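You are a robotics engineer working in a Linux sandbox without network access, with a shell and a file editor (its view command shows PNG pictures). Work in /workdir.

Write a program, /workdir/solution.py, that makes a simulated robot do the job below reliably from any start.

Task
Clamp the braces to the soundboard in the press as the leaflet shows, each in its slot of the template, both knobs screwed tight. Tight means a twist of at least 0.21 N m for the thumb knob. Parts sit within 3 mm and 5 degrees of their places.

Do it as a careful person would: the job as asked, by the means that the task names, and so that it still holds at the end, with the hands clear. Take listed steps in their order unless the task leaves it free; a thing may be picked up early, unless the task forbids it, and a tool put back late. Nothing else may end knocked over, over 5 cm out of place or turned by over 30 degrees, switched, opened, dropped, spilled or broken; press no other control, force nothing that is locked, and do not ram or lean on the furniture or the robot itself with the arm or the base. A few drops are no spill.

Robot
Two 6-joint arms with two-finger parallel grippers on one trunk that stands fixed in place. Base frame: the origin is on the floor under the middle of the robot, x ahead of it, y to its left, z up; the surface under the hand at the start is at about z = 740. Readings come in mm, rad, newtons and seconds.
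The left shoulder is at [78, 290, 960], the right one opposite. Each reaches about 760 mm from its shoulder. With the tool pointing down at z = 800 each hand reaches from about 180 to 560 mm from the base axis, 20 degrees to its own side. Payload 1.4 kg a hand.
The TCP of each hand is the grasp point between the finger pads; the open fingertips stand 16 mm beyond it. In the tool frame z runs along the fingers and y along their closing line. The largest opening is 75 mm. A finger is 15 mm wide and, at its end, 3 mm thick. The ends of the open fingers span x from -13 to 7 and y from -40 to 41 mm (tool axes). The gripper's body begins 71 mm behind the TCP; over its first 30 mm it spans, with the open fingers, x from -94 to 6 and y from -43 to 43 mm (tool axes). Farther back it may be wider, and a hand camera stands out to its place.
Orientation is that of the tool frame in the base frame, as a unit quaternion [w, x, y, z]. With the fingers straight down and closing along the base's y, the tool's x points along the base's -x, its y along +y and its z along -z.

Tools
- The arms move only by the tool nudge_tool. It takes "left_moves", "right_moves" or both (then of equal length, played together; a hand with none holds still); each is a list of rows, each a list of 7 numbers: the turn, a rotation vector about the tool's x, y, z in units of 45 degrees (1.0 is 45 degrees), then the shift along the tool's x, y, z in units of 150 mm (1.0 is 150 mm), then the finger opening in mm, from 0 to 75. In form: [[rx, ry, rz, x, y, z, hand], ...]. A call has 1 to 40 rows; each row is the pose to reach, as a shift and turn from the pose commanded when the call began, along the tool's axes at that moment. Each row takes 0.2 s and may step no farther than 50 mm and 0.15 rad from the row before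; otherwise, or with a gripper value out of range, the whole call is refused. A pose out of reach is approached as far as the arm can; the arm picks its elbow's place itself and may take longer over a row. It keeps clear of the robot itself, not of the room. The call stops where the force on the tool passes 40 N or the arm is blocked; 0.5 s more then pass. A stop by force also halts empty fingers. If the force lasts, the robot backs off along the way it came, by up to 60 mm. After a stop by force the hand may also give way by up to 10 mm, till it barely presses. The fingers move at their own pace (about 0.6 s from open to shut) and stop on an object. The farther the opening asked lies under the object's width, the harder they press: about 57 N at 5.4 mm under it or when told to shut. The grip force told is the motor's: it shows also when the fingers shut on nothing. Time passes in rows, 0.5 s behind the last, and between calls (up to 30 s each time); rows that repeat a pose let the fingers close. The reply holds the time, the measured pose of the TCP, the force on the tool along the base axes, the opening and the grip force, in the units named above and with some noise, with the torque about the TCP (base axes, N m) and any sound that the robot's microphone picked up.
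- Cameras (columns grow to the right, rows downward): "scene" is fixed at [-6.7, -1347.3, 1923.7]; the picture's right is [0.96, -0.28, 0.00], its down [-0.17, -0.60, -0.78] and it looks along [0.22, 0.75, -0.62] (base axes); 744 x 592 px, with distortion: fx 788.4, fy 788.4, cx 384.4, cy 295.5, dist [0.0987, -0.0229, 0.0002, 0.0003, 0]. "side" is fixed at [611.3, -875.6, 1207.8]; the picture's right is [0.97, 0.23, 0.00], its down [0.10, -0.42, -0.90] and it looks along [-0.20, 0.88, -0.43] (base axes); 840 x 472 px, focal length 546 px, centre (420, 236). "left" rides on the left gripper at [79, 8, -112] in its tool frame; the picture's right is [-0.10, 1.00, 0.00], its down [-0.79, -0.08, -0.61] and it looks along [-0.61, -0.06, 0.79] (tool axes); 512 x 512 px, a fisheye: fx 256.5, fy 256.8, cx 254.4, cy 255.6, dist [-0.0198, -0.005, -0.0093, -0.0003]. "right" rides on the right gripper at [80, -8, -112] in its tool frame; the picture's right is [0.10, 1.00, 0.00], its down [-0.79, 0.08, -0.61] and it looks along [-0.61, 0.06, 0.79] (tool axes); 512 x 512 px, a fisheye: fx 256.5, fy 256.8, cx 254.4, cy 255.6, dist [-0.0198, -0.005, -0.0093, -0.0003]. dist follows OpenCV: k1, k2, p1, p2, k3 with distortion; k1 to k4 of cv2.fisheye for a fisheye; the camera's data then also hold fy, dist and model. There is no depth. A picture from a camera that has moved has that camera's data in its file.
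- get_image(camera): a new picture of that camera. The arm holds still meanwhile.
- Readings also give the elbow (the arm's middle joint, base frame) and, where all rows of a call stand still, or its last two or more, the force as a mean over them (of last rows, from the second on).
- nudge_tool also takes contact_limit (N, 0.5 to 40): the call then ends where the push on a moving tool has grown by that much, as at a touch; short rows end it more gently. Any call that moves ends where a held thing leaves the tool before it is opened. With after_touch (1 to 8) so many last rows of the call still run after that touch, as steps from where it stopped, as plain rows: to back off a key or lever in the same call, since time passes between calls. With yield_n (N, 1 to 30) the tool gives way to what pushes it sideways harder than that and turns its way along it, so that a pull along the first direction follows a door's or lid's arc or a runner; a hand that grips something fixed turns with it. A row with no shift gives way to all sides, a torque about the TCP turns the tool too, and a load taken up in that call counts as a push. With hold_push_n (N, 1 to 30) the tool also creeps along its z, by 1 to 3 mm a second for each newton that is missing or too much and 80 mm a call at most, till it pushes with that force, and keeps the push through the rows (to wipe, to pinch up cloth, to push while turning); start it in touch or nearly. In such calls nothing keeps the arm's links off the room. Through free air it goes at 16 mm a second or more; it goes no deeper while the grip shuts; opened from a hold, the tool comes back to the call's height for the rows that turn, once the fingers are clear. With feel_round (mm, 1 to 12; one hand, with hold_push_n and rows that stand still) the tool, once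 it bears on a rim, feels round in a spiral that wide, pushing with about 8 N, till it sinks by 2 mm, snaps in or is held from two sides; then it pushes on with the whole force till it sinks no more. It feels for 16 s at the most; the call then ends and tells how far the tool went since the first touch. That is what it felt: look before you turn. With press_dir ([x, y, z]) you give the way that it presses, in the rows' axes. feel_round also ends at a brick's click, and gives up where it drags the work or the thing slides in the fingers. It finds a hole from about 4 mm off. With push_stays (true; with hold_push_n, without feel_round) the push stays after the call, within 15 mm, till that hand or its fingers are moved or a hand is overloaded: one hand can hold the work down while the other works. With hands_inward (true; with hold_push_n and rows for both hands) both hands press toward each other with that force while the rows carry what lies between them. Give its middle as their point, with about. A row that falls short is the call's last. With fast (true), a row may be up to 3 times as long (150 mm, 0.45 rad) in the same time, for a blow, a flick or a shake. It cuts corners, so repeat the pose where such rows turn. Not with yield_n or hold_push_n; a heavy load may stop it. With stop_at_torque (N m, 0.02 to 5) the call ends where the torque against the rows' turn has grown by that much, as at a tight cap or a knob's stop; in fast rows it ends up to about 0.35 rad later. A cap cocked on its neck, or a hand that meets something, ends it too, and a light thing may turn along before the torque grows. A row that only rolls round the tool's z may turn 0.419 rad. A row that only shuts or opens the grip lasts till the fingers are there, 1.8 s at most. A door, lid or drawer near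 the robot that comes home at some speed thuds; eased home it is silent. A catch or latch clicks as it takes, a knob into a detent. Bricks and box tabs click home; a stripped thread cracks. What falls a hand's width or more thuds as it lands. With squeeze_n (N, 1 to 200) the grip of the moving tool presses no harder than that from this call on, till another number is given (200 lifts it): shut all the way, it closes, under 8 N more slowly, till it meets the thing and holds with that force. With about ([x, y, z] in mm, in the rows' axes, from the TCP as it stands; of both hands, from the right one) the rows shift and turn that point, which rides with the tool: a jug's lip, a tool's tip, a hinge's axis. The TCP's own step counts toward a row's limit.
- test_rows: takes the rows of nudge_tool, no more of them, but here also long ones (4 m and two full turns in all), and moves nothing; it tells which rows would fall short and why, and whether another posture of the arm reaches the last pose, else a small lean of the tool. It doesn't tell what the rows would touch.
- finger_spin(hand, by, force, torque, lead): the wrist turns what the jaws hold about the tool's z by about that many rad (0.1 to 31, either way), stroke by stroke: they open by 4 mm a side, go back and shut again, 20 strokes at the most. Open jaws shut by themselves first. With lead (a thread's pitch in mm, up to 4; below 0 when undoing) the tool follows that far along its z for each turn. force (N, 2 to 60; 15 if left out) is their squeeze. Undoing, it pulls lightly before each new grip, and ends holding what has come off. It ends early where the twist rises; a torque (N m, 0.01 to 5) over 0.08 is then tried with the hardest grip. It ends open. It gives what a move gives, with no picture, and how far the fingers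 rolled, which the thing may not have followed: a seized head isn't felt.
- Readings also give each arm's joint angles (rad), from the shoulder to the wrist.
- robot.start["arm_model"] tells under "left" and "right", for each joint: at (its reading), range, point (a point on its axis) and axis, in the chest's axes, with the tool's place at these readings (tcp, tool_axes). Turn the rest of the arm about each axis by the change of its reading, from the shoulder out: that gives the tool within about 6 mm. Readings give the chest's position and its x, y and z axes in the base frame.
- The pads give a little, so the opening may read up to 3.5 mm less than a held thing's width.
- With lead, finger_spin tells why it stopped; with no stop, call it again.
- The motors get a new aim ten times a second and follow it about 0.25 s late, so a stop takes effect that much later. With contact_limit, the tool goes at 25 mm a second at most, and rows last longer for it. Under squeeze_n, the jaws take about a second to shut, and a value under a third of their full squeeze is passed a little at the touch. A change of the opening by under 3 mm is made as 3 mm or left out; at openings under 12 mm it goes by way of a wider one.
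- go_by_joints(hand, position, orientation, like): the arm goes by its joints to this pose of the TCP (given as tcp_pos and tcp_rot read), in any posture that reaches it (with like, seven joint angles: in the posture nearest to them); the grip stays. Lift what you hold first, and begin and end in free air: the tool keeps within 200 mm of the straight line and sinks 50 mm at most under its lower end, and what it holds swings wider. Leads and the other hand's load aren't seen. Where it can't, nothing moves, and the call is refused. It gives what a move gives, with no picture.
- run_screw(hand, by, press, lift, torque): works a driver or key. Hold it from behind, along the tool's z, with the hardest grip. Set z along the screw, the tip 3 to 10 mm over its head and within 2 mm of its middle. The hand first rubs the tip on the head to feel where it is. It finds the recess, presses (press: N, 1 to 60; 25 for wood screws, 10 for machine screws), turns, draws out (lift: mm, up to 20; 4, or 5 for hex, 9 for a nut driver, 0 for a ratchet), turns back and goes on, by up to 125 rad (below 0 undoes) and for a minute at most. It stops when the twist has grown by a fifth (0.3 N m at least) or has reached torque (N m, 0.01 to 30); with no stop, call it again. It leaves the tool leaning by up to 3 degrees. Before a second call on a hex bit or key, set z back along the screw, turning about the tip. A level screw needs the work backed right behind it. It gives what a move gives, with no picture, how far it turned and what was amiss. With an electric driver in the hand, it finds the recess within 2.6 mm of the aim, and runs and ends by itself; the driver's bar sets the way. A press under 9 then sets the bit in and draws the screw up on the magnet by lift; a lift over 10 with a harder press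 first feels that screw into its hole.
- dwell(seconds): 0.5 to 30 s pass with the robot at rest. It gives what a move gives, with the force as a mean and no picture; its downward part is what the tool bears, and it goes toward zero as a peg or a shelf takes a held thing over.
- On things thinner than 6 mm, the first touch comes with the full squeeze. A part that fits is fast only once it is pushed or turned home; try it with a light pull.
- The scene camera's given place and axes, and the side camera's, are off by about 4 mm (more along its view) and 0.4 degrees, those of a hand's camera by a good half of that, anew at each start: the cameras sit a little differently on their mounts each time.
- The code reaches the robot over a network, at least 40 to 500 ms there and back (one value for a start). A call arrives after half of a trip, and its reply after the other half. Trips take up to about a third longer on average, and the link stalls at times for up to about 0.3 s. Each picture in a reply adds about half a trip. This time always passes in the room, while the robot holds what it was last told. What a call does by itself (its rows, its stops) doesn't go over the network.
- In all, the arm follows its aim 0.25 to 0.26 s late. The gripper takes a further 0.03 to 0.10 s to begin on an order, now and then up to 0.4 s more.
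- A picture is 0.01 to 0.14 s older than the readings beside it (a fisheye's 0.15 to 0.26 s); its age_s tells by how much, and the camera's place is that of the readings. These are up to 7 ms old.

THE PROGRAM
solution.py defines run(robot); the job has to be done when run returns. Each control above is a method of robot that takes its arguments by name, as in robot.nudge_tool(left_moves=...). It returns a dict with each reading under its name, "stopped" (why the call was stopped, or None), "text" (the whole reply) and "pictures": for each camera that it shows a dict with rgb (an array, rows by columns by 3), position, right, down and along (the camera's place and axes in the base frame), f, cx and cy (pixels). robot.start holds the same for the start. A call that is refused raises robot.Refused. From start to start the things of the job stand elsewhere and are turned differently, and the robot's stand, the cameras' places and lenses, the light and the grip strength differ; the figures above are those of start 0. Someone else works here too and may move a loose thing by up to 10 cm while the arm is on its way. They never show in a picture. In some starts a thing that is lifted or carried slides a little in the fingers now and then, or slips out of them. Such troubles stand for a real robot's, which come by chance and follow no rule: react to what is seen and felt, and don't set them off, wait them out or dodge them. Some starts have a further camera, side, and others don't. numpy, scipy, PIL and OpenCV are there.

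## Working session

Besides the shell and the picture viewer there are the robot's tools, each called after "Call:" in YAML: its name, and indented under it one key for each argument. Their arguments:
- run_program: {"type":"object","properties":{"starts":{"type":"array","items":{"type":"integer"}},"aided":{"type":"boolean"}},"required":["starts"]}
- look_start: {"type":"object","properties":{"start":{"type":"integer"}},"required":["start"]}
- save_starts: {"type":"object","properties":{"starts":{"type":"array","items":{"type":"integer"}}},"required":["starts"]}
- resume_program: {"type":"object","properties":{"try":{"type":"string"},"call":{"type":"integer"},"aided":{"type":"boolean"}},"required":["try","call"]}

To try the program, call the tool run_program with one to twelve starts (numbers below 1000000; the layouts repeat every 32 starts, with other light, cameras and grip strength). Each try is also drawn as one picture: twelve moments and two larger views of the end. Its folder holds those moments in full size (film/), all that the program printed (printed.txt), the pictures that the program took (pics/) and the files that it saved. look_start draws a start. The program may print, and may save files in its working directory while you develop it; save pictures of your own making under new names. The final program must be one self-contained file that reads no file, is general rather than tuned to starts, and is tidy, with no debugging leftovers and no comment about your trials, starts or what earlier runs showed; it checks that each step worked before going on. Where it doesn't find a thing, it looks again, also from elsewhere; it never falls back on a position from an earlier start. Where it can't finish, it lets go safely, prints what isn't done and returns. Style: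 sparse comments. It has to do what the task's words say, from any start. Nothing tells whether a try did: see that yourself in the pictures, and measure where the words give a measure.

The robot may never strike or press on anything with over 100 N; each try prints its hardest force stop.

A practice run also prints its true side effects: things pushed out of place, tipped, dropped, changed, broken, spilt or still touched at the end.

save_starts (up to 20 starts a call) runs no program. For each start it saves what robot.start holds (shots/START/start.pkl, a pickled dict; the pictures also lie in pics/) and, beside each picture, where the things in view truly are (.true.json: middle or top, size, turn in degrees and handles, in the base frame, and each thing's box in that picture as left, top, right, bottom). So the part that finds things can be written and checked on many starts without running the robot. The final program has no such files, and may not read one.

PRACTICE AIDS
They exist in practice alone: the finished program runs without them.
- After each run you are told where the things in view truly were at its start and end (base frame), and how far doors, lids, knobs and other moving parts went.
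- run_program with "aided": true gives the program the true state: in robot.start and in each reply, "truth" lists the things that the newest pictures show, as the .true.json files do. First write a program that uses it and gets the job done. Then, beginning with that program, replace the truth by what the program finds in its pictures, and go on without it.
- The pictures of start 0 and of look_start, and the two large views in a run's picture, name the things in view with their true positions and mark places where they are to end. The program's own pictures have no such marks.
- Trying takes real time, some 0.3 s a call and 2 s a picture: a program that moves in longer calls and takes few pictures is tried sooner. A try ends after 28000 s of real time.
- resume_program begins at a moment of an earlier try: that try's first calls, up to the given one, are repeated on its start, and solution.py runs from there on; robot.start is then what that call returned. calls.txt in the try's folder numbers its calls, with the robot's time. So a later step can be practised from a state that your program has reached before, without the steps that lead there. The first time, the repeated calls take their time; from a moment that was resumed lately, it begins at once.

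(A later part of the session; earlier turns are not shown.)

```bash
cd /workdir && wc -l src/*.py dev/*.py && cat mk.sh && cat src/a_geom.py src/b_vision.py
```

```text
   193 src/a_geom.py
   183 src/b_vision.py
   149 src/c_shapes.py
   240 src/d_arm.py
   145 src/e_find.py
   164 src/f_bench.py
   113 src/g_plan.py
   160 src/h_hands.py
    85 src/i_job.py
    57 dev/d.py
    11 dev/det.py
    26 dev/dett.py
    25 dev/e.py
    35 dev/ex1.py
    54 dev/ex2.py
    41 dev/ex3.py
    35 dev/ex4.py
    81 dev/explore_base.py
   168 dev/hook.py
    84 dev/kin.py
    14 dev/lay.py
    40 dev/load.py
    23 dev/pfit.py
    20 dev/plot.py
   211 dev/vis.py
    36 dev/x1.py
    54 dev/x2.py
    26 dev/x3.py
    25 dev/x4.py
    32 dev/x5.py
    42 dev/x6.py
  2572 total
#!/bin/bash
cd /workdir; if [ -n "$1" ]; then cat src/*.py dev/hook.py dev/$1.py > solution.py; else cat src/*.py > solution.py; fi
if [ -n "$2" ]; then python3 - "$2" <<'PY'
import sys,zlib,base64,pickle
d=open('runs/'+sys.argv[1],'rb').read(); print('resume at call',pickle.loads(d)[0])
open('solution.py','a').write('\nSTATE = %r\n'%base64.b64encode(zlib.compress(d)))
PY
fi
python3 -m py_compile solution.py && wc -l solution.py
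"""Clamps the braces to the soundboard in the press, guided by the two hand cameras."""
import itertools

import cv2
import numpy as np
from scipy.interpolate import CubicSpline
from scipy.spatial.transform import Rotation

DEG = np.pi / 180
TABLE = 740.0
UP = np.array([0.0, 0.0, 1.0])


class Trouble(Exception):
    """A step that did not work out."""


# Geometry

def unit(v):
    v = np.asarray(v, float)
    return v / np.linalg.norm(v, axis=-1, keepdims=True)


def rot(v):
    return cv2.Rodrigues(np.array(v, float))[0]


def rvec(R):
    return Rotation.from_matrix(R).as_rotvec()


def rx(a):
    c, s = np.cos(a), np.sin(a)
    return np.array([[1, 0, 0], [0, c, -s], [0, s, c]])


def ry(a):
    c, s = np.cos(a), np.sin(a)
    return np.array([[c, 0, s], [0, 1, 0], [-s, 0, c]])


def rz(a):
    c, s = np.cos(a), np.sin(a)
    return np.array([[c, -s, 0], [s, c, 0], [0, 0, 1]])


def pose(R=None, p=(0, 0, 0)):
    T = np.eye(4)
    if R is not None:
        T[:3, :3] = R
    T[:3, 3] = p
    return T


def shift(x=0.0, y=0.0, z=0.0):
    return pose(None, (x, y, z))


def flat(x=0.0, y=0.0, z=0.0, yaw=0.0):
    return pose(rz(yaw), (x, y, z))


def yaw_of(T):
    return np.arctan2(T[1, 0], T[0, 0])


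def tilt_of(T):
    return np.arccos(np.clip(T[2, 2], -1, 1))


def inv(T):
    return pose(T[:3, :3].T, -T[:3, :3].T @ T[:3, 3])


def apply(T, P):
    return np.asarray(P, float) @ T[:3, :3].T + T[:3, 3]


def twist(x):
    return pose(rot(x[:3]), x[3:6])


def untwist(T):
    return np.r_[rvec(T[:3, :3]), T[:3, 3]]


def adjoint(T):
    """Carries a twist from the frame T to the frame that T is given in."""
    R, p = T[:3, :3], T[:3, 3]
    A = np.zeros((6, 6))
    A[:3, :3] = A[3:, 3:] = R
    A[3:, :3] = np.array([[0, -p[2], p[1]], [p[2], 0, -p[0]], [-p[1], p[0], 0]]) @ R
    return A


def spread(turn, move):
    """Covariance of a twist from deviations in degrees and mm."""
    return np.diag(np.r_[np.ones(3) * turn * DEG, np.ones(3) * move] ** 2)


def carried(cov, T):
    A = adjoint(T)
    return A @ cov @ A.T


def apart(A, B):
    return float(np.linalg.norm(A[:2, 3] - B[:2, 3]))


def rect(a, b, x=0.0, y=0.0, turn=0.0):
    return np.array([[-a, -b], [a, -b], [a, b], [-a, b]]) / 2 @ rz(turn)[:2, :2].T + [x, y]


def circle(r, x=0.0, y=0.0, n=48):
    a = np.arange(n) * 2 * np.pi / n
    return np.c_[x + r * np.cos(a), y + r * np.sin(a)]


def lifted(poly, z):
    return np.c_[poly, np.full(len(poly), z)]


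def resample(poly, step, gap=0.0):
    """Points along a closed polygon with their tangents, kept a gap away from its corners."""
    d = np.roll(poly, -1, 0) - poly
    seg = np.linalg.norm(d, axis=1)
    a, tan, seg = poly[seg > 1e-6], unit(d[seg > 1e-6]), seg[seg > 1e-6]
    ends = np.r_[0, np.cumsum(seg)]
    n = max(1, round(ends[-1] / step))
    s = (np.arange(n) + .5) * ends[-1] / n
    sharp = ends[:-1][(tan * np.roll(tan, 1, 0)).sum(1) < .8]
    if gap and len(sharp):
        s = s[np.abs(s[:, None] - np.r_[sharp, sharp + ends[-1]]).min(1) > gap]
    i = np.searchsorted(ends, s) - 1
    return a[i] + tan[i] * (s - ends[i])[:, None], tan[i]


# Arm kinematics

SIDE = {'left': 1, 'right': -1}
SHOULDER = {hand: np.array([60.0, 300.0 * side, 960.0]) for hand, side in SIDE.items()}
UPPER, FORE, WRIST = 264.0, float(np.hypot(245, 60)), 74.0
CRANK = float(np.arctan2(60, 245))
TOOL = np.array([44.0, 0.0, 166.3])
Q_MIN = np.array([-2.583, -1.536, 0.035, -1.536, 0.035, -2.059]) + .02
Q_MAX = np.array([3.019, 2.059, 3.054, 1.536, 3.107, 2.059]) - .02
Q_MIN[2] = CRANK + .12
DOWN = np.diag([-1.0, 1.0, -1.0])


def chain(hand, q):
    """Tool pose, joint points and joint axes for six joint angles."""
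    s = SIDE[hand]
    R = rz(-s * q[0])
    p0 = SHOULDER[hand]
    p1 = p0 + R[:, 0] * 20
    y = R[:, 1]
    R = R @ ry(q[1])
    p2 = p1 + R[:, 2] * UPPER
    R = R @ ry(q[2] - np.pi / 2)
    p3 = p2 + R @ [245, 0, 60]
    R = R @ ry(q[3] - np.pi / 2)
    p4 = p3 - R[:, 2] * WRIST
    roll = s * R[:, 0]
    R = R @ rx(s * (q[4] - np.pi / 2))
    spin = s * R[:, 2]
    R = R @ rz(s * q[5]) @ DOWN
    return pose(R, p4 + R @ TOOL), np.array([p0, p1, p2, p3, p4, p4]), np.array([-s * UP, y, y, y, roll, spin])


def joints(hand, T):
    """Joint angles for tool poses (any leading axes), and the mm of stretch that the arm has left."""
    s = SIDE[hand]
    R = T[..., :3, :3]
    w = T[..., :3, 3] - R @ TOOL - SHOULDER[hand]
    a = np.arctan2(w[..., 1], w[..., 0])
    c, n = np.cos(a)[..., None], np.sin(a)[..., None]
    out, across = c * R[..., 0, :] + n * R[..., 1, :], c * R[..., 1, :] - n * R[..., 0, :]
    pitch = np.arctan2(-out[..., 2], -R[..., 2, 2])
    roll = np.arcsin(np.clip(across[..., 2], -1, 1))
    spin = np.arctan2(-across[..., 0], across[..., 1])
    u = np.hypot(w[..., 0], w[..., 1]) - 20 + WRIST * np.sin(pitch)
    v = w[..., 2] + WRIST * np.cos(pitch)
    d = np.hypot(u, v)
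    bend = np.arccos(np.clip((d * d - UPPER ** 2 - FORE ** 2) / (2 * UPPER * FORE), -1, np.cos(.12)))
    lift = np.arctan2(u, v) - np.arctan2(FORE * np.sin(bend), UPPER + FORE * np.cos(bend))
    q = [-s * a, lift, bend + CRANK, pitch + np.pi - lift - bend - CRANK, np.pi / 2 + s * roll, s * spin]
    return np.stack(q, -1), UPPER + FORE - d


def screws(points, axes):
    return np.vstack([axes.T, np.cross(points, axes).T])


# Pictures and edges

GAMMA = 1.75


class Picture:
    """A fisheye picture. T is the camera's pose, cov its uncertainty, free the pixels that are not covered."""

    def __init__(self, data):
        self.img = np.ascontiguousarray(data['rgb'], np.float32)
        self.f = np.array([data['f'], data['fy']], float)
        self.c = np.array([data['cx'], data['cy']], float)
        self.k = np.array(data['dist'], float)
        h, w = self.img.shape[:2]
        self.free = (np.hypot(*np.meshgrid(np.arange(w) - self.c[0], np.arange(h) - self.c[1])) < 1.02 * self.f[0]).astype(np.uint8)
        self.T, self.cov = np.eye(4), np.zeros((6, 6))

    def stretch(self, angle):
        u, k = np.minimum(angle, 1.3) ** 2, self.k
        return 1 + u * (k[0] + u * (k[1] + u * (k[2] + u * k[3])))

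    def lens(self, P):
        r = np.hypot(P[:, 0], P[:, 1]) + 1e-9
        angle = np.arctan2(r, P[:, 2])
        return P[:, :2] * (angle * self.stretch(angle) / r)[:, None] * self.f + self.c

    def project(self, P):
        return self.lens(apply(inv(self.T), np.reshape(P, (-1, 3))))

    def on_plane(self, uv, z):
        d = (np.reshape(uv, (-1, 2)) - self.c) / self.f
        angle = r = np.hypot(d[:, 0], d[:, 1]) + 1e-9
        for _ in range(5):
            angle = r / self.stretch(angle)
        ray = np.c_[d * (np.sin(angle) / r)[:, None], np.cos(angle)] @ self.T[:3, :3].T
        return self.T[:3, 3] + ray * ((z - self.T[2, 3]) / np.minimum(ray[:, 2], -1e-3))[:, None]

    def sample(self, uv, img=None, mode=cv2.INTER_LINEAR):
        uv = np.asarray(uv, np.float32)
        return cv2.remap(self.img if img is None else img, uv[..., 0], uv[..., 1], mode)

    def ortho(self, T, xs, ys):
        """Colours on a grid in the plane of T, and where they are seen."""
        X, Y = np.meshgrid(xs, ys)
        uv = self.project(apply(T, np.c_[X.ravel(), Y.ravel(), np.zeros(X.size)])).reshape(*X.shape, 2)
        return self.sample(uv), self.sample(uv, self.free, cv2.INTER_NEAREST) > 0

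    def shadow(self, lumps, C, grow=0):
        """The pixels covered by convex lumps of points that lie at C in the camera's frame."""
        mask = np.zeros_like(self.free)
        for points in lumps:
            uv = np.clip(self.lens(apply(C, points)), -900, 1400)
            cv2.fillConvexPoly(mask, cv2.convexHull(np.round(uv * 8).astype(np.int32)), 1, shift=3)
        return cv2.dilate(mask, cv2.getStructuringElement(cv2.MORPH_ELLIPSE, (2 * grow + 1,) * 2))

    def without(self, mask):
        pic = object.__new__(Picture)
        pic.__dict__.update(self.__dict__, free=self.free & (mask == 0))
        return pic


class Edges:
    """Points on a body's edges: place, tangent, the normals of both faces, colour step and kind."""
    OUTLINE, MARK, LINE = range(3)

    def __init__(self, P, T, N1, N2, w, kind):
        self.P, self.T, self.N1, self.N2, self.w = (np.broadcast_to(np.asarray(a, float), (len(P), 3)) for a in (P, T, N1, N2, w))
        self.kind = np.broadcast_to(kind, len(P))

    def fields(self):
        return self.P, self.T, self.N1, self.N2, self.w, self.kind

    def __add__(self, other):
        return Edges(*map(np.concatenate, zip(self.fields(), other.fields())))

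    def __getitem__(self, keep):
        return Edges(*(a[keep] for a in self.fields()))

    def raised(self, z):
        return Edges(self.P + UP * z, *self.fields()[1:])

    def coloured(self, w):
        return Edges(*self.fields()[:4], w, self.kind)


def ring(poly, z, w, kind=Edges.MARK, step=3.0, up=1.0):
    """Edges along a level polygon that has its matter on the left."""
    p, t = resample(poly, step, 1.0)
    return Edges(lifted(p, z), lifted(t, 0), UP * up, lifted(t[:, ::-1] * [1, -1], 0), w, kind)


def prism(poly, z0, z1, w, step=3.0):
    return ring(poly, z1, w, Edges.OUTLINE, step) + ring(poly, z0, w, Edges.OUTLINE, step, -1.0)


def moulded(poly, profile, w, step):
    """Silhouette edges of a body whose outline is inset by so much at each height."""
    p, t = resample(poly, step, 1.0 + profile[-1][0])
    out = lifted(t[:, ::-1] * [1, -1], 0)
    normals = [-UP] + [out * rise + UP * inward for inward, rise in unit(np.diff(profile, axis=0))] + [UP]
    rings = [Edges(lifted(p, z) - out * inset, lifted(t, 0), a, b, w, Edges.OUTLINE) for (inset, z), a, b in zip(profile, normals, normals[1:])]
    return sum(rings[1:], rings[0])


def stroke(a, b, n, facing, out, w, kind=Edges.MARK):
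    return Edges(np.linspace(a, b, n), unit(np.subtract(b, a)), facing, out, w, kind)


def block(a, b, z0, z1, w, step=2.0):
    edges = ring(rect(a, b), z1, w, Edges.MARK, step) + ring(rect(a, b), z0, w, Edges.OUTLINE, step, -1.0)
    for x, y in rect(a, b):
        n = max(2, round((z1 - z0) / step) - 1)
        edges += stroke((x, y, z0 + 1.5), (x, y, z1 - 1.5), n, (np.sign(x), 0, 0), (0, np.sign(y), 0), w, Edges.OUTLINE)
    return edges


def locate(pic, E, C):
    """Indices, pixels, outward normals and pose derivatives of the edges that face the camera."""
    eye = inv(C)[:3, 3] - E.P
    one, two = (eye * E.N1).sum(1) > 0, (eye * E.N2).sum(1) > 0
    X = apply(C, E.P)
    uv = pic.lens(X)
    free = pic.sample(uv[None], pic.free, cv2.INTER_NEAREST)[0] > 0
    idx = np.flatnonzero(np.where(E.kind == Edges.OUTLINE, one != two, one) & free)
    X, uv = X[idx], uv[idx]
    D = np.stack([(pic.lens(X + e) - uv) / .01 for e in np.eye(3) * .01], 2) @ C[:3, :3]
    n = unit(np.einsum('nij,nj->ni', D, E.T[idx])[:, ::-1] * [1, -1] + 1e-12)
    g = np.einsum('ni,nij->nj', n, D)
    out = E.N2[idx] + E.N1[idx] * (E.kind[idx] == Edges.OUTLINE)[:, None]
    sign = np.where((g * out).sum(1) < 0, -1.0, 1.0)[:, None]
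    return idx, uv, n * sign, np.c_[np.cross(E.P[idx], g), g] * sign


def find_edges(pic, uv, n, w, line, reach):
    """Offset along n and strength of the best colour step, or dark line, near each pixel; where w is zero any step counts."""
    s = np.arange(-reach - 1.5, reach + 1.6, .5)
    grid = uv[:, None] + s[None, :, None] * n[:, None]
    along = n[:, None, ::-1] * [1, -1]
    v = sum(pic.sample(grid + k * along) for k in (-1.2, 0, 1.2)) / 3
    if reach < 4:
        level = v.mean(1, keepdims=True) + 5
        v = level * (v / level) ** GAMMA / GAMMA
    v = v[:, :-2] * .25 + v[:, 1:-1] * .5 + v[:, 2:] * .25
    step = np.where(line[:, None, None], v[:, :-4] + v[:, 4:] - 2 * v[:, 2:-2], (v[:, :-4] + v[:, 1:-3] - v[:, 3:-1] - v[:, 4:]) / 2)
    score = np.where(w.any(1)[:, None], np.einsum('nsc,nc->ns', step, w), .6 * np.linalg.norm(step, axis=2))
    s = s[3:-3]
    free = pic.sample(grid[:, 3:-3], pic.free, cv2.INTER_NEAREST) > 0
    peak = np.zeros_like(free)
    peak[:, 1:-1] = (score[:, 1:-1] >= score[:, :-2]) & (score[:, 1:-1] > score[:, 2:]) & free[:, :-2] & free[:, 2:]
    i = np.arange(len(uv))
    j = np.clip((np.where(peak, score, 0) * np.exp(-(s / reach) ** 2)).argmax(1), 1, len(s) - 2)
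    a, b, c = score[i, j - 1], score[i, j], score[i, j + 1]
    return s[j] + .25 * np.clip((a - c) / np.minimum(a - 2 * b + c, -1e-6), -1, 1), np.where(peak[i, j], b, 0)


class Fit:
    """A body's pose C in the camera's frame, found from its edges; cov is the doubt about the guess, in the body's frame."""

    def __init__(self, pic, E, guess, cov, reach=None):
        self.C, self.info, self.cov, self.good, self.share = guess, np.zeros((6, 6)), cov, 0, 0.0
        prior = np.linalg.inv(cov)
        idx, uv, n, J = locate(pic, E, guess)
        if len(idx) < 8:
            return
        if reach is None:
            reach = min(36, 2.5 * np.sqrt(np.einsum('ni,ij,nj->n', J, cov, J).mean()))
        for reach in [r for r in (36, 25, 16, 10, 6, 4) if r < reach * 1.3] + [3, 2]:
            idx, uv, n, J = locate(pic, E, self.C)
            if len(idx) < 8:
                return
            off, strength = find_edges(pic, uv, n, E.w[idx], E.kind[idx] == Edges.LINE, reach)
            so_far, x = untwist(inv(guess) @ self.C), np.zeros(6)
            for soft in (reach * .6, reach * .3, reach * .2, max(reach * .12, .4)):
                weight = (strength > 3) / (1 + ((off - J @ x) / soft) ** 2) ** 2 / max(soft, .7) ** 2
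                info = (J.T * weight) @ J
                x = np.linalg.solve(info + prior, (J.T * weight) @ off - prior @ so_far)
            self.C = self.C @ twist(x)
        good = (strength > 3) & (np.abs(off - J @ x) < .8)
        self.info, self.cov = info, np.linalg.inv(info + prior)
        self.good, self.share = int(good.sum()), float(good.mean())
        self.seen, self.hits, self.strength = idx, good, strength
```

```bash
cd /workdir && cat src/c_shapes.py src/d_arm.py
```

```text
# The gripper

MOUNT = {'left': twist([-0.4965, -0.5479, 1.6022, 79.5, 7.6, -112.1]), 'right': twist([-0.5336, -0.4842, 1.4160, 79.7, -7.8, -112.2])}
FINGER = np.array([[16, -3, 2.6], [6, -12, 4.5], [-12, -29, 8], [-36, -52, 18], [-45, -92, 22], [-71, -92, 25]])  # z, back edge, thickness


def box_points(low, high, step):
    axes = [np.linspace(a, b, max(2, round((b - a) / step) + 1)) for a, b in zip(low, high)]
    P = np.stack(np.meshgrid(*axes), -1).reshape(-1, 3)
    return P[(np.isclose(P, low) | np.isclose(P, high)).any(1)]


def finger_lumps(width):
    lumps = []
    for side in (1, -1):
        for a, b in zip(FINGER, FINGER[1:]):
            levels = np.linspace(a, b, 4)
            lumps.append(np.array([(x, side * (width / 2 + y), z) for z, back, thick in levels
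                                   for x in np.linspace(back, 7, 4) for y in (0, thick)]))
    return lumps


BODY = [box_points((-94, -44, -101), (7, 44, -66), 15), box_points((-75, -30, -190), (-13, 30, -101), 30)]
CAMERA = box_points((66, -22, -138), (98, 22, -107), 15)


def finger_edges(width):
    edges = []
    for side in (1, -1):
        def at(x, y, z):
            return x, side * (width / 2 + y), z
        for a, b, n, out in ((at(6.7, 3.5, 11.5), at(6.7, 7.1, -9), 10, (0, side, 0)), (at(6.7, 11.7, -21.5), at(6.7, 23, -48.5), 10, (0, side, 0)),
                             (at(6.7, .6, 15.2), at(6.7, 1.4, 15.2), 3, UP), (at(-18, 0, -1), at(-38, 1.55, -21.6), 8, (0, -side, 0))):
            edges.append(stroke(a, b, n, (.6, 0, -.8), out, (-.3, -.6, -.1)))
    return sum(edges[1:], edges[0])


def pointing(heading, tilt=0.0, lean=0.0):
    """Tool axes: fingers down with the camera behind, tipped ahead by tilt and to the left by lean."""
    return rz(heading) @ ry(-tilt) @ rx(lean) @ DOWN


# The things

def eared(a, b, r, tip, half, ear_r):
    """Outline of a plate with round corners and an ear at each end."""
    arc = circle(1, n=24)[:7]
    quarter = np.vstack([[tip - ear_r, half - ear_r] + ear_r * arc, [a, half], [a - r, b - r] + r * arc])
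    upper = np.vstack([quarter, quarter[::-1] * [-1, 1]])
    return np.vstack([upper, -upper])


def guitar():
    radii = np.array([118.1, 118.8, 119.3, 118.7, 113.9, 102.7, 84.8, 67.5, 59.6, 55.9, 55.0, 56.1, 59.6, 66.2, 75.1, 86.4, 97.7,
                      107.5, 115.4, 120.7, 122.7, 122.2, 120.5, 119.2, 118.6])
    radii = np.r_[radii, radii[-2::-1]]
    spline = CubicSpline(np.linspace(0, 240, len(radii)), radii, bc_type='periodic')
    return spline(np.arange(240))[:, None] * circle(1, n=240)


def tabbed(body, tip, half):
    upper = body[body[:, 1] > half + 1.5]
    upper = np.vstack([[tip, half], [upper[0, 0], half], upper, [upper[-1, 0], half], [-tip, half]])
    return np.vstack([upper, upper[::-1] * [1, -1]])


def slices(outline, z0, z1, step=12.0):
    """A plate cut into convex lumps."""
    p = np.vstack([resample(outline, 2.0)[0], outline])
    cuts = np.linspace(p[:, 0].min(), p[:, 0].max(), 2 + int(np.ptp(p[:, 0]) / step))
    strips = [p[(p[:, 0] >= a - 1) & (p[:, 0] <= b + 1)] for a, b in zip(cuts, cuts[1:])]
    return [np.vstack([lifted(s, z0), lifted(s, z1)]) for s in strips]


class Shape:
    """Edges to fit, lumps that hide what is behind, and boxes (x, y, half length, half width, top) to keep clear of."""

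    def __init__(self, name, edges, lumps, boxes, outline, top, holes=(), weight=.1, squeeze=30):
        self.name, self.edges, self.lumps, self.boxes = name, edges, lumps, np.array(boxes, float)
        self.outline, self.top, self.holes, self.weight, self.squeeze = outline, top, holes, weight, squeeze


STUD, STUD_TOP, SHANK_TOP = 131.0, 45.0, 23.7
WOOD, PALE = (1, -1, 0), (.7, -.3, 0)
SOUND_HOLE = circle(23, 46)
HOLES = np.array([(STUD, 0, 0), (-STUD, 0, 0)])
STUD_HOLES = [circle(4.4, STUD), circle(4.4, -STUD)]
SLOTS = {'cross brace': [flat(88, 0, 0, 90 * DEG), flat(10, 0, 0, 90 * DEG)],
         'fan brace': [flat(-45, 0), flat(-45, -34, 0, 7 * DEG), flat(-45, 34, 0, -7 * DEG)],
         'tail block': [flat(-100, 0, 0, 90 * DEG)]}
SIZES = {'cross brace': (88, 9, 16), 'fan brace': (68, 7, 16), 'tail block': (40, 16, 16)}


def press_shape():
    outline = rect(328, 184)
    edges = ring(rect(327.8, 183.4), -1.25, WOOD, Edges.OUTLINE, 4) + ring(rect(327, 182.7), -21.5, WOOD, Edges.OUTLINE, 4, -1.0)
    edges += ring(circle(23.2, 46), 0, (-.4, -.2, 0)) + ring(guitar(), 0, (.4, .3, 0), Edges.LINE)
    boxes = [(0, 0, 164, 92, 0)] + [(s * x, 0, a, b, top) for s in (1, -1) for x, a, b, top in ((STUD, 4, 4, STUD_TOP), (154, 7, 21, 18))]
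    return Shape('press', edges, slices(outline, -21, 0, 40), boxes, outline, 0, [SOUND_HOLE])


def board_shape():
    outline = tabbed(guitar(), 144, 14.1)
    edges = prism(outline, 0, 2, PALE) + ring(circle(22.9, 46.2)[::-1], 2, (.4, .2, 0), step=2.5)
    for hole in STUD_HOLES:
        edges += ring(hole[::-1], 2, (.5, 0, 0), step=1.5)
    return Shape('soundboard', edges, slices(outline, 0, 2), [(0, 0, 120, 85, 2), (0, 0, 144, 14, 2)], outline, 2, [SOUND_HOLE], .5, 25)


def template_shape():
    outline, bright = eared(112, 60, 12.3, 144, 15, 5), (1, -.7, -.2)
    holes = [SOUND_HOLE] + [rect(SIZES[name][0] + 1.4, SIZES[name][1] + 1.4, *S[:2, 3], yaw_of(S)) for name in SLOTS for S in SLOTS[name]]
    edges = ring(outline, 7, bright)
    for hole in holes + STUD_HOLES:
        edges += ring(hole[::-1], 7, bright, step=2.5)
    return Shape('template', edges, slices(outline, 0, 7), [(0, 0, 112, 60, 7), (0, 0, 144, 15, 7)], outline, 7, holes, 1.8, 40)


def caul_shape():
    handle, haze = rect(171, 21.8), (.8, -.5, .6)
    edges = prism(eared(117.3, 50, 12.2, 160.4, 17, 5), 2.2, 8.8, haze) + moulded(handle, [(0, 12.2), (0, 30.2), (2, 32.2)], (1, -.5, -.5), 2)
    for hole in STUD_HOLES:
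        edges += ring(hole[::-1], 9, haze, step=1.5)
    boxes = [(0, 0, 117, 50, 10), (0, 0, 160, 17, 10), (0, 0, 86, 11, 34)]
    return Shape('caul', edges, slices(handle, 10, 34, 30), boxes, handle, 30, weight=3.0, squeeze=55)


def block_shape(name, a, b, h):
    outline = rect(a, b)
    return Shape(name, block(a, b, 0, h, (1, -.55, -.1), 1.5), [np.vstack([lifted(outline, 0), lifted(outline, h)])], [(0, 0, a / 2, b / 2, h)], outline, h)


def knob_shape():
    outline = circle(15.7, n=12)
    edges = moulded(circle(14.95), [(0, 5.9), (0, 15.3), (1.5, 17)], (.4, -1, .3), 1.5) + ring(circle(4.1)[::-1], 17, (.3, .3, .3), step=1.0)
    return Shape('knob', edges, [np.vstack([lifted(outline, 0), lifted(outline, 17)])], [(0, 0, 14, 14, 17)], outline, 17)


def rest_shape():
    outline = rect(164, 80, -15)
    return Shape('rest', None, slices(outline, 0, 24, 60), [(59, 0, 8, 40, 24), (-89, 0, 8, 40, 24), (-15, 0, 70, 15, 10)], outline, 24)


PRESS, BOARD, TEMPLATE, CAUL, KNOB, REST = press_shape(), board_shape(), template_shape(), caul_shape(), knob_shape(), rest_shape()
UPRIGHT = {name: block_shape(name, a, b, h) for name, (a, b, h) in SIZES.items()}
LYING = {name: block_shape(name, a, h, b) for name, (a, b, h) in SIZES.items() if b < h}
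SMALL = [KNOB, *UPRIGHT.values(), *LYING.values()]


# The arms

class Model:
    """Where a hand truly is: the read chain with a displaced base, joint offsets, sag, gains and a camera mount."""
    DOUBT = np.r_[np.array([1, 1, 2]) * DEG, 8, 8, 8, np.array([2.5] * 5 + [1, 1, 4, 4] + [.2] * 6 + [.2] * 3) * DEG, .7, .7, .7]
    PLAY = np.array([.13, .04, .04, .06, .13, .13]) * DEG

    def __init__(self, hand):
        self.hand, self.mount = hand, MOUNT[hand]
        self.par, self.cov = np.zeros(len(self.DOUBT)), np.diag(self.DOUBT ** 2)

    def load(self, q):
        """Gravity's torque on each joint, roughly."""
        T, p, axes = chain(self.hand, q)
        centres = np.array([(p[1] + p[2]) / 2, (p[2] + p[3]) / 2, p[3], p[4] + 40 * T[:3, 2]])
        masses = np.array([[1.2, 1, .4, 1], [0, 1, .4, 1], [0, 0, 0, 1], [0, 0, 0, 1]]) / 1000
        arms = centres[None] - p[1:5, None]
        return np.r_[0, ((axes[1:5, 1:2] * arms[..., 0] - axes[1:5, 0:1] * arms[..., 1]) * masses).sum(1), 0]

    def terms(self, q):
        return np.c_[np.eye(6)[:, 1:], np.diag(self.load(q))[:, 1:5], np.diag(q - [0, .8, 1.3, .7, 1.57, 0])]

    def base(self):
        return shift(*SHOULDER[self.hand]) @ twist(self.par[:6]) @ shift(*-SHOULDER[self.hand])

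    def chain(self, q):
        T, p, axes = chain(self.hand, q + self.terms(q) @ self.par[6:-6])
        base = self.base()
        return base @ T, screws(apply(base, p), axes @ base[:3, :3].T)

    def tool(self, q):
        return self.chain(q)[0]

    def eye(self):
        return self.mount @ twist(self.par[-6:])

    def camera(self, q):
        """The camera's pose, its derivatives by the parameters, and its scatter from play, as twists in the room."""
        T, S = self.chain(q)
        T = T @ self.eye()
        J = np.c_[adjoint(shift(*SHOULDER[self.hand])), S @ self.terms(q), adjoint(T)]
        return T, J, (S * self.PLAY ** 2) @ S.T + carried(spread(.04, .2), T)

    def solve(self, T):
        """The joint readings at which the tool is at T, or as near as the arm gets."""
        q = np.clip(joints(self.hand, T)[0], Q_MIN, Q_MAX)
        for _ in range(3):
            q = np.clip(joints(self.hand, T @ inv(self.tool(q)) @ chain(self.hand, q)[0])[0], Q_MIN, Q_MAX)
        return q


def calibrate(models, views, press):
    """Fits both arms' models and the press's place to views (hand, joints, fit, z); those with a z only tell level and height."""
    n = len(Model.DOUBT)
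    prior = np.diag(np.r_[Model.DOUBT, Model.DOUBT, .3, 100, 100] ** -2.0)
    for _ in range(3):
        H, g = prior.copy(), -prior @ np.r_[models['left'].par, models['right'].par, 0, 0, 0]
        for hand, q, fit, z in views:
            T, J, scatter = models[hand].camera(q)
            seen = T @ fit.C
            X = press if z is None else flat(*seen[:2, 3], z, yaw_of(seen))
            A = adjoint(inv(X))
            cov = A @ scatter @ A.T + np.linalg.inv(fit.info + np.linalg.inv(spread(20, 200)))
            if z is not None:
                cov += spread(np.array([.15, .15, 60]), [500, 500, .6])
            D = np.zeros((6, 2 * n + 3))
            D[:, (0 if hand == 'left' else n):][:, :n] = A @ J
            D[2:5, -3:] = -np.eye(3) * (z is None)
            r, W = untwist(inv(X) @ seen), np.linalg.inv(cov)
            predicted = cov + A @ J @ models[hand].cov @ J.T @ A.T
            W /= max(1, r @ np.linalg.solve(predicted, r) / 20)
            H += D.T @ W @ D
            g -= D.T @ W @ r
        cov = np.linalg.inv(H)
        x = cov @ g
        for hand, at in (('left', 0), ('right', n)):
            models[hand].par += x[at:at + n]
        press = press @ flat(x[-2], x[-1], 0, x[-3])
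    cov = np.linalg.inv(H[:-3, :-3])
    models['left'].cov, models['right'].cov = cov[:n, :n], cov[n:, n:]
    return press


class Slipped(Trouble):
    """The fingers no longer hold what they held."""


class Arm:
    """Moves one arm by its joints and leads each of them past its friction."""
    SCATTER = np.array([.1, .16, .26, .2, .13, .13]) * DEG
    FRICTION, LOAD_FRICTION, SAG = np.array([[.49, .47, .69, .57, .76, .64], [0, .97, 0, 3.9, 5, 0], [0, .22, .22, .9, 5.5, 0]]) * DEG
    GIVE = np.array([0, .56, .85, 4.5, 4.6, 4.5]) * DEG / 1000
    SUBSETS = [np.array(s, bool) for s in itertools.product((0, 1), repeat=6)]

    def __init__(self, robot, hand):
        self.robot, self.hand, self.model = robot, hand, Model(hand)
        self.drag, self.bias = np.zeros(6), np.zeros(6)
        self.opening, self.held, self.fingers = 75.0, None, []
        self.note(robot.start)
        self.aim = self.q.copy()

    def note(self, reply):
        q = np.array(reply[self.hand + '_joint angles'], float)[[0, 1, 3, 4, 5, 6]]
        T, points, axes = chain(self.hand, q)
        J = np.cross(axes, T[:3, 3] - points).T
        miss = reply[self.hand + '_tcp_pos'] - T[:3, 3]
        self.q = q + np.linalg.solve(J.T @ J + np.eye(6) * 300 ** 2, J.T @ miss)
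        self.width = float(reply[self.hand + '_width'])

    def tool(self):
        return self.model.tool(self.q)

    def anchor(self):
        """Sets the commanded pose to the present one; only in free air."""
        q = np.clip(self.q, Q_MIN, Q_MAX)
        T = chain(self.hand, q)[0]
        x, y, z, w = Rotation.from_matrix(T[:3, :3]).as_quat().tolist()
        self.note(self.robot.go_by_joints(hand=self.hand, position=T[:3, 3].tolist(), orientation=[w, x, y, z], like=np.insert(q, 2, 0).tolist()))
        self.aim = q

    def send(self, aims, pace=1.0, **options):
        """Plays joint aims, with rows in between where a step would be too long."""
        path, last = [], self.aim
        for aim in np.clip(aims, Q_MIN, Q_MAX):
            poses = [chain(self.hand, q)[0] for q in np.linspace(last, aim, 5)]
            steps = np.array([untwist(inv(a) @ b) for a, b in zip(poses, poses[1:])])
            n = 4 * max(np.linalg.norm(steps[:, :3], axis=1).max() / .135, np.linalg.norm(steps[:, 3:], axis=1).max() / 44) / pace
            path += list(np.linspace(last, aim, int(n) + 2)[1:])
            last = aim
        while path:
            back, rows = inv(chain(self.hand, self.aim)[0]), []
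            for q in path[:40]:
                x = untwist(back @ chain(self.hand, q)[0])
                if np.linalg.norm(x[:3]) > 2.9:
                    break
                rows.append([*(x[:3] / (45 * DEG)).tolist(), *(x[3:] / 150).tolist(), float(self.opening)])
            reply = self.robot.nudge_tool(**{self.hand + '_moves': rows}, **options)
            self.note(reply)
            self.aim, path = path[len(rows) - 1], path[len(rows):]
            if reply['stopped'] or 'out of reach' in reply['text']:
                self.aim = self.q.copy()
                raise Trouble(f"the {self.hand} arm was stopped: {reply['stopped'] or 'out of reach'}")

    def led(self, q, way=0):
        """The aim that drags the joints to q while they move the given way, or rests them there."""
        load = self.model.load(q)
        aim = q + way * (self.FRICTION + self.LOAD_FRICTION * np.abs(load) + self.drag) - self.SAG * load + self.bias
        if self.held:
            T, points, axes = chain(self.hand, q)
            aim += self.GIVE * self.held.shape.weight * np.cross(axes, (T @ self.held.X)[:3, 3] - points)[:, 2]
        return aim

    def leading(self, path):
        """Aims for joint waypoints, with the friction taken up beforehand."""
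        aims, last = [], self.q
        for q in path:
            way = np.sign(q - last) * (np.abs(q - last) > .02 * DEG)
            aims += [self.led(last + (q - last) * .02, way), self.led(q, way)]
            last = q
        return aims, way

    def follow(self, path, pace=1.0, learn=True):
        start, (aims, way) = self.q, self.leading(path)
        self.send(aims + [aims[-1], self.led(path[-1])], pace)
        if learn:
            stuck = np.abs(self.q - start) < .3 * np.abs(path[-1] - start)
            miss = np.clip(path[-1] - self.q + .15 * DEG * way * stuck, -.5 * DEG, .5 * DEG)
            self.drag = np.clip(self.drag + .12 * miss * way, -.25 * DEG, .6 * DEG)
            self.bias = np.clip(self.bias + .18 * miss * np.abs(way), -DEG, DEG)

    def relax(self):
        """Stops pushing on whatever is in the way."""
        self.send([self.led(self.q)] * 2)

    def line(self, T, step=25.0):
        start = self.tool()
        turn, move = rvec(T[:3, :3] @ start[:3, :3].T), T[:3, 3] - start[:3, 3]
        n = 1 + int(max(np.linalg.norm(move) / step, np.linalg.norm(turn) / .2))
        return [self.model.solve(pose(rot(turn * k / n) @ start[:3, :3], start[:3, 3] + move * k / n)) for k in range(1, n + 1)]

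    def dipped(self, q, depth):
        """The joint angles that put the tool lower by the shoulder alone."""
        T, S = self.model.chain(q)
        return q - np.eye(6)[1] * depth / (adjoint(shift(*-T[:3, 3])) @ S)[5, 1]

    def motion(self, points):
        """Where points of the tool's frame are, how they move with the joints, and how the tool turns."""
        T, S = self.model.chain(self.q)
        P = apply(T, points)
        return P, np.stack([S[3:] + np.cross(S[:3].T, p).T for p in P]), S[:3]

    def mend(self, measure, within, tries):
        """Creeps, by the joints that do it best, till the error is small; measure gives it with its derivative."""
        for k in range(tries):
            error, J = measure()
            if np.linalg.norm(error) < within * (1 + .6 * k / tries):
                break
            options = []
            for use in self.SUBSETS[1:]:
                step = np.zeros(6)
                step[use] = np.linalg.solve(J[:, use].T @ J[:, use] + np.eye(use.sum()) * 60, J[:, use].T @ error)
                step = np.clip(self.q + step, Q_MIN, Q_MAX) - self.q
                options.append((np.sum((error - J @ step) ** 2) + .6 * np.sum((J[:, use] * self.SCATTER[use]) ** 2), step))
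            self.follow([self.q + min(options, key=lambda o: o[0])[1]], .3)

    def settle(self, goal, within=1.0, weights=(.4, .4, .5, 1, 1, .8), tries=4):
        """Brings the fingertips to their place; the weights are per degree and per mm."""
        tip, W = np.array([[0, 0, 12.0]]), np.asarray(weights) / [DEG, DEG, DEG, 1, 1, 1]

        def measure():
            P, J, turn = self.motion(tip)
            return W * np.r_[rvec(goal[:3, :3] @ self.tool()[:3, :3].T), (apply(goal, tip) - P)[0]], W[:, None] * np.vstack([turn, J[0]])

        self.mend(measure, within, tries)

    def grip(self, opening, **options):
        self.opening = float(np.clip(opening, 0, 75))
        self.send([self.led(self.q)] * 2, **options)

    def look(self):
        """A picture from this hand's camera, with the gripper masked."""
        pic = Picture(self.robot.get_image(camera=self.hand)['pictures'][self.hand])
        pic.q, pic.hand = self.q.copy(), self.hand
        if self.width > 70 and len(self.fingers) < 7:
            self.learn_mount(pic)
        self.place_camera(pic)
        return pic.without(pic.shadow(finger_lumps(self.width) + BODY, inv(self.model.mount), 2))

    def place_camera(self, pic):
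        pic.T, J, scatter = self.model.camera(pic.q)
        pic.cov = J @ self.model.cov @ J.T + scatter

    def learn_mount(self, pic):
        mount = MOUNT[self.hand]
        fit = Fit(pic, finger_edges(self.width), inv(mount), carried(spread(.2, 1.7), mount))
        if fit.share > .7:
            self.fingers.append(untwist(mount @ fit.C))
            self.model.mount = inv(twist(np.median(self.fingers, 0))) @ mount
```

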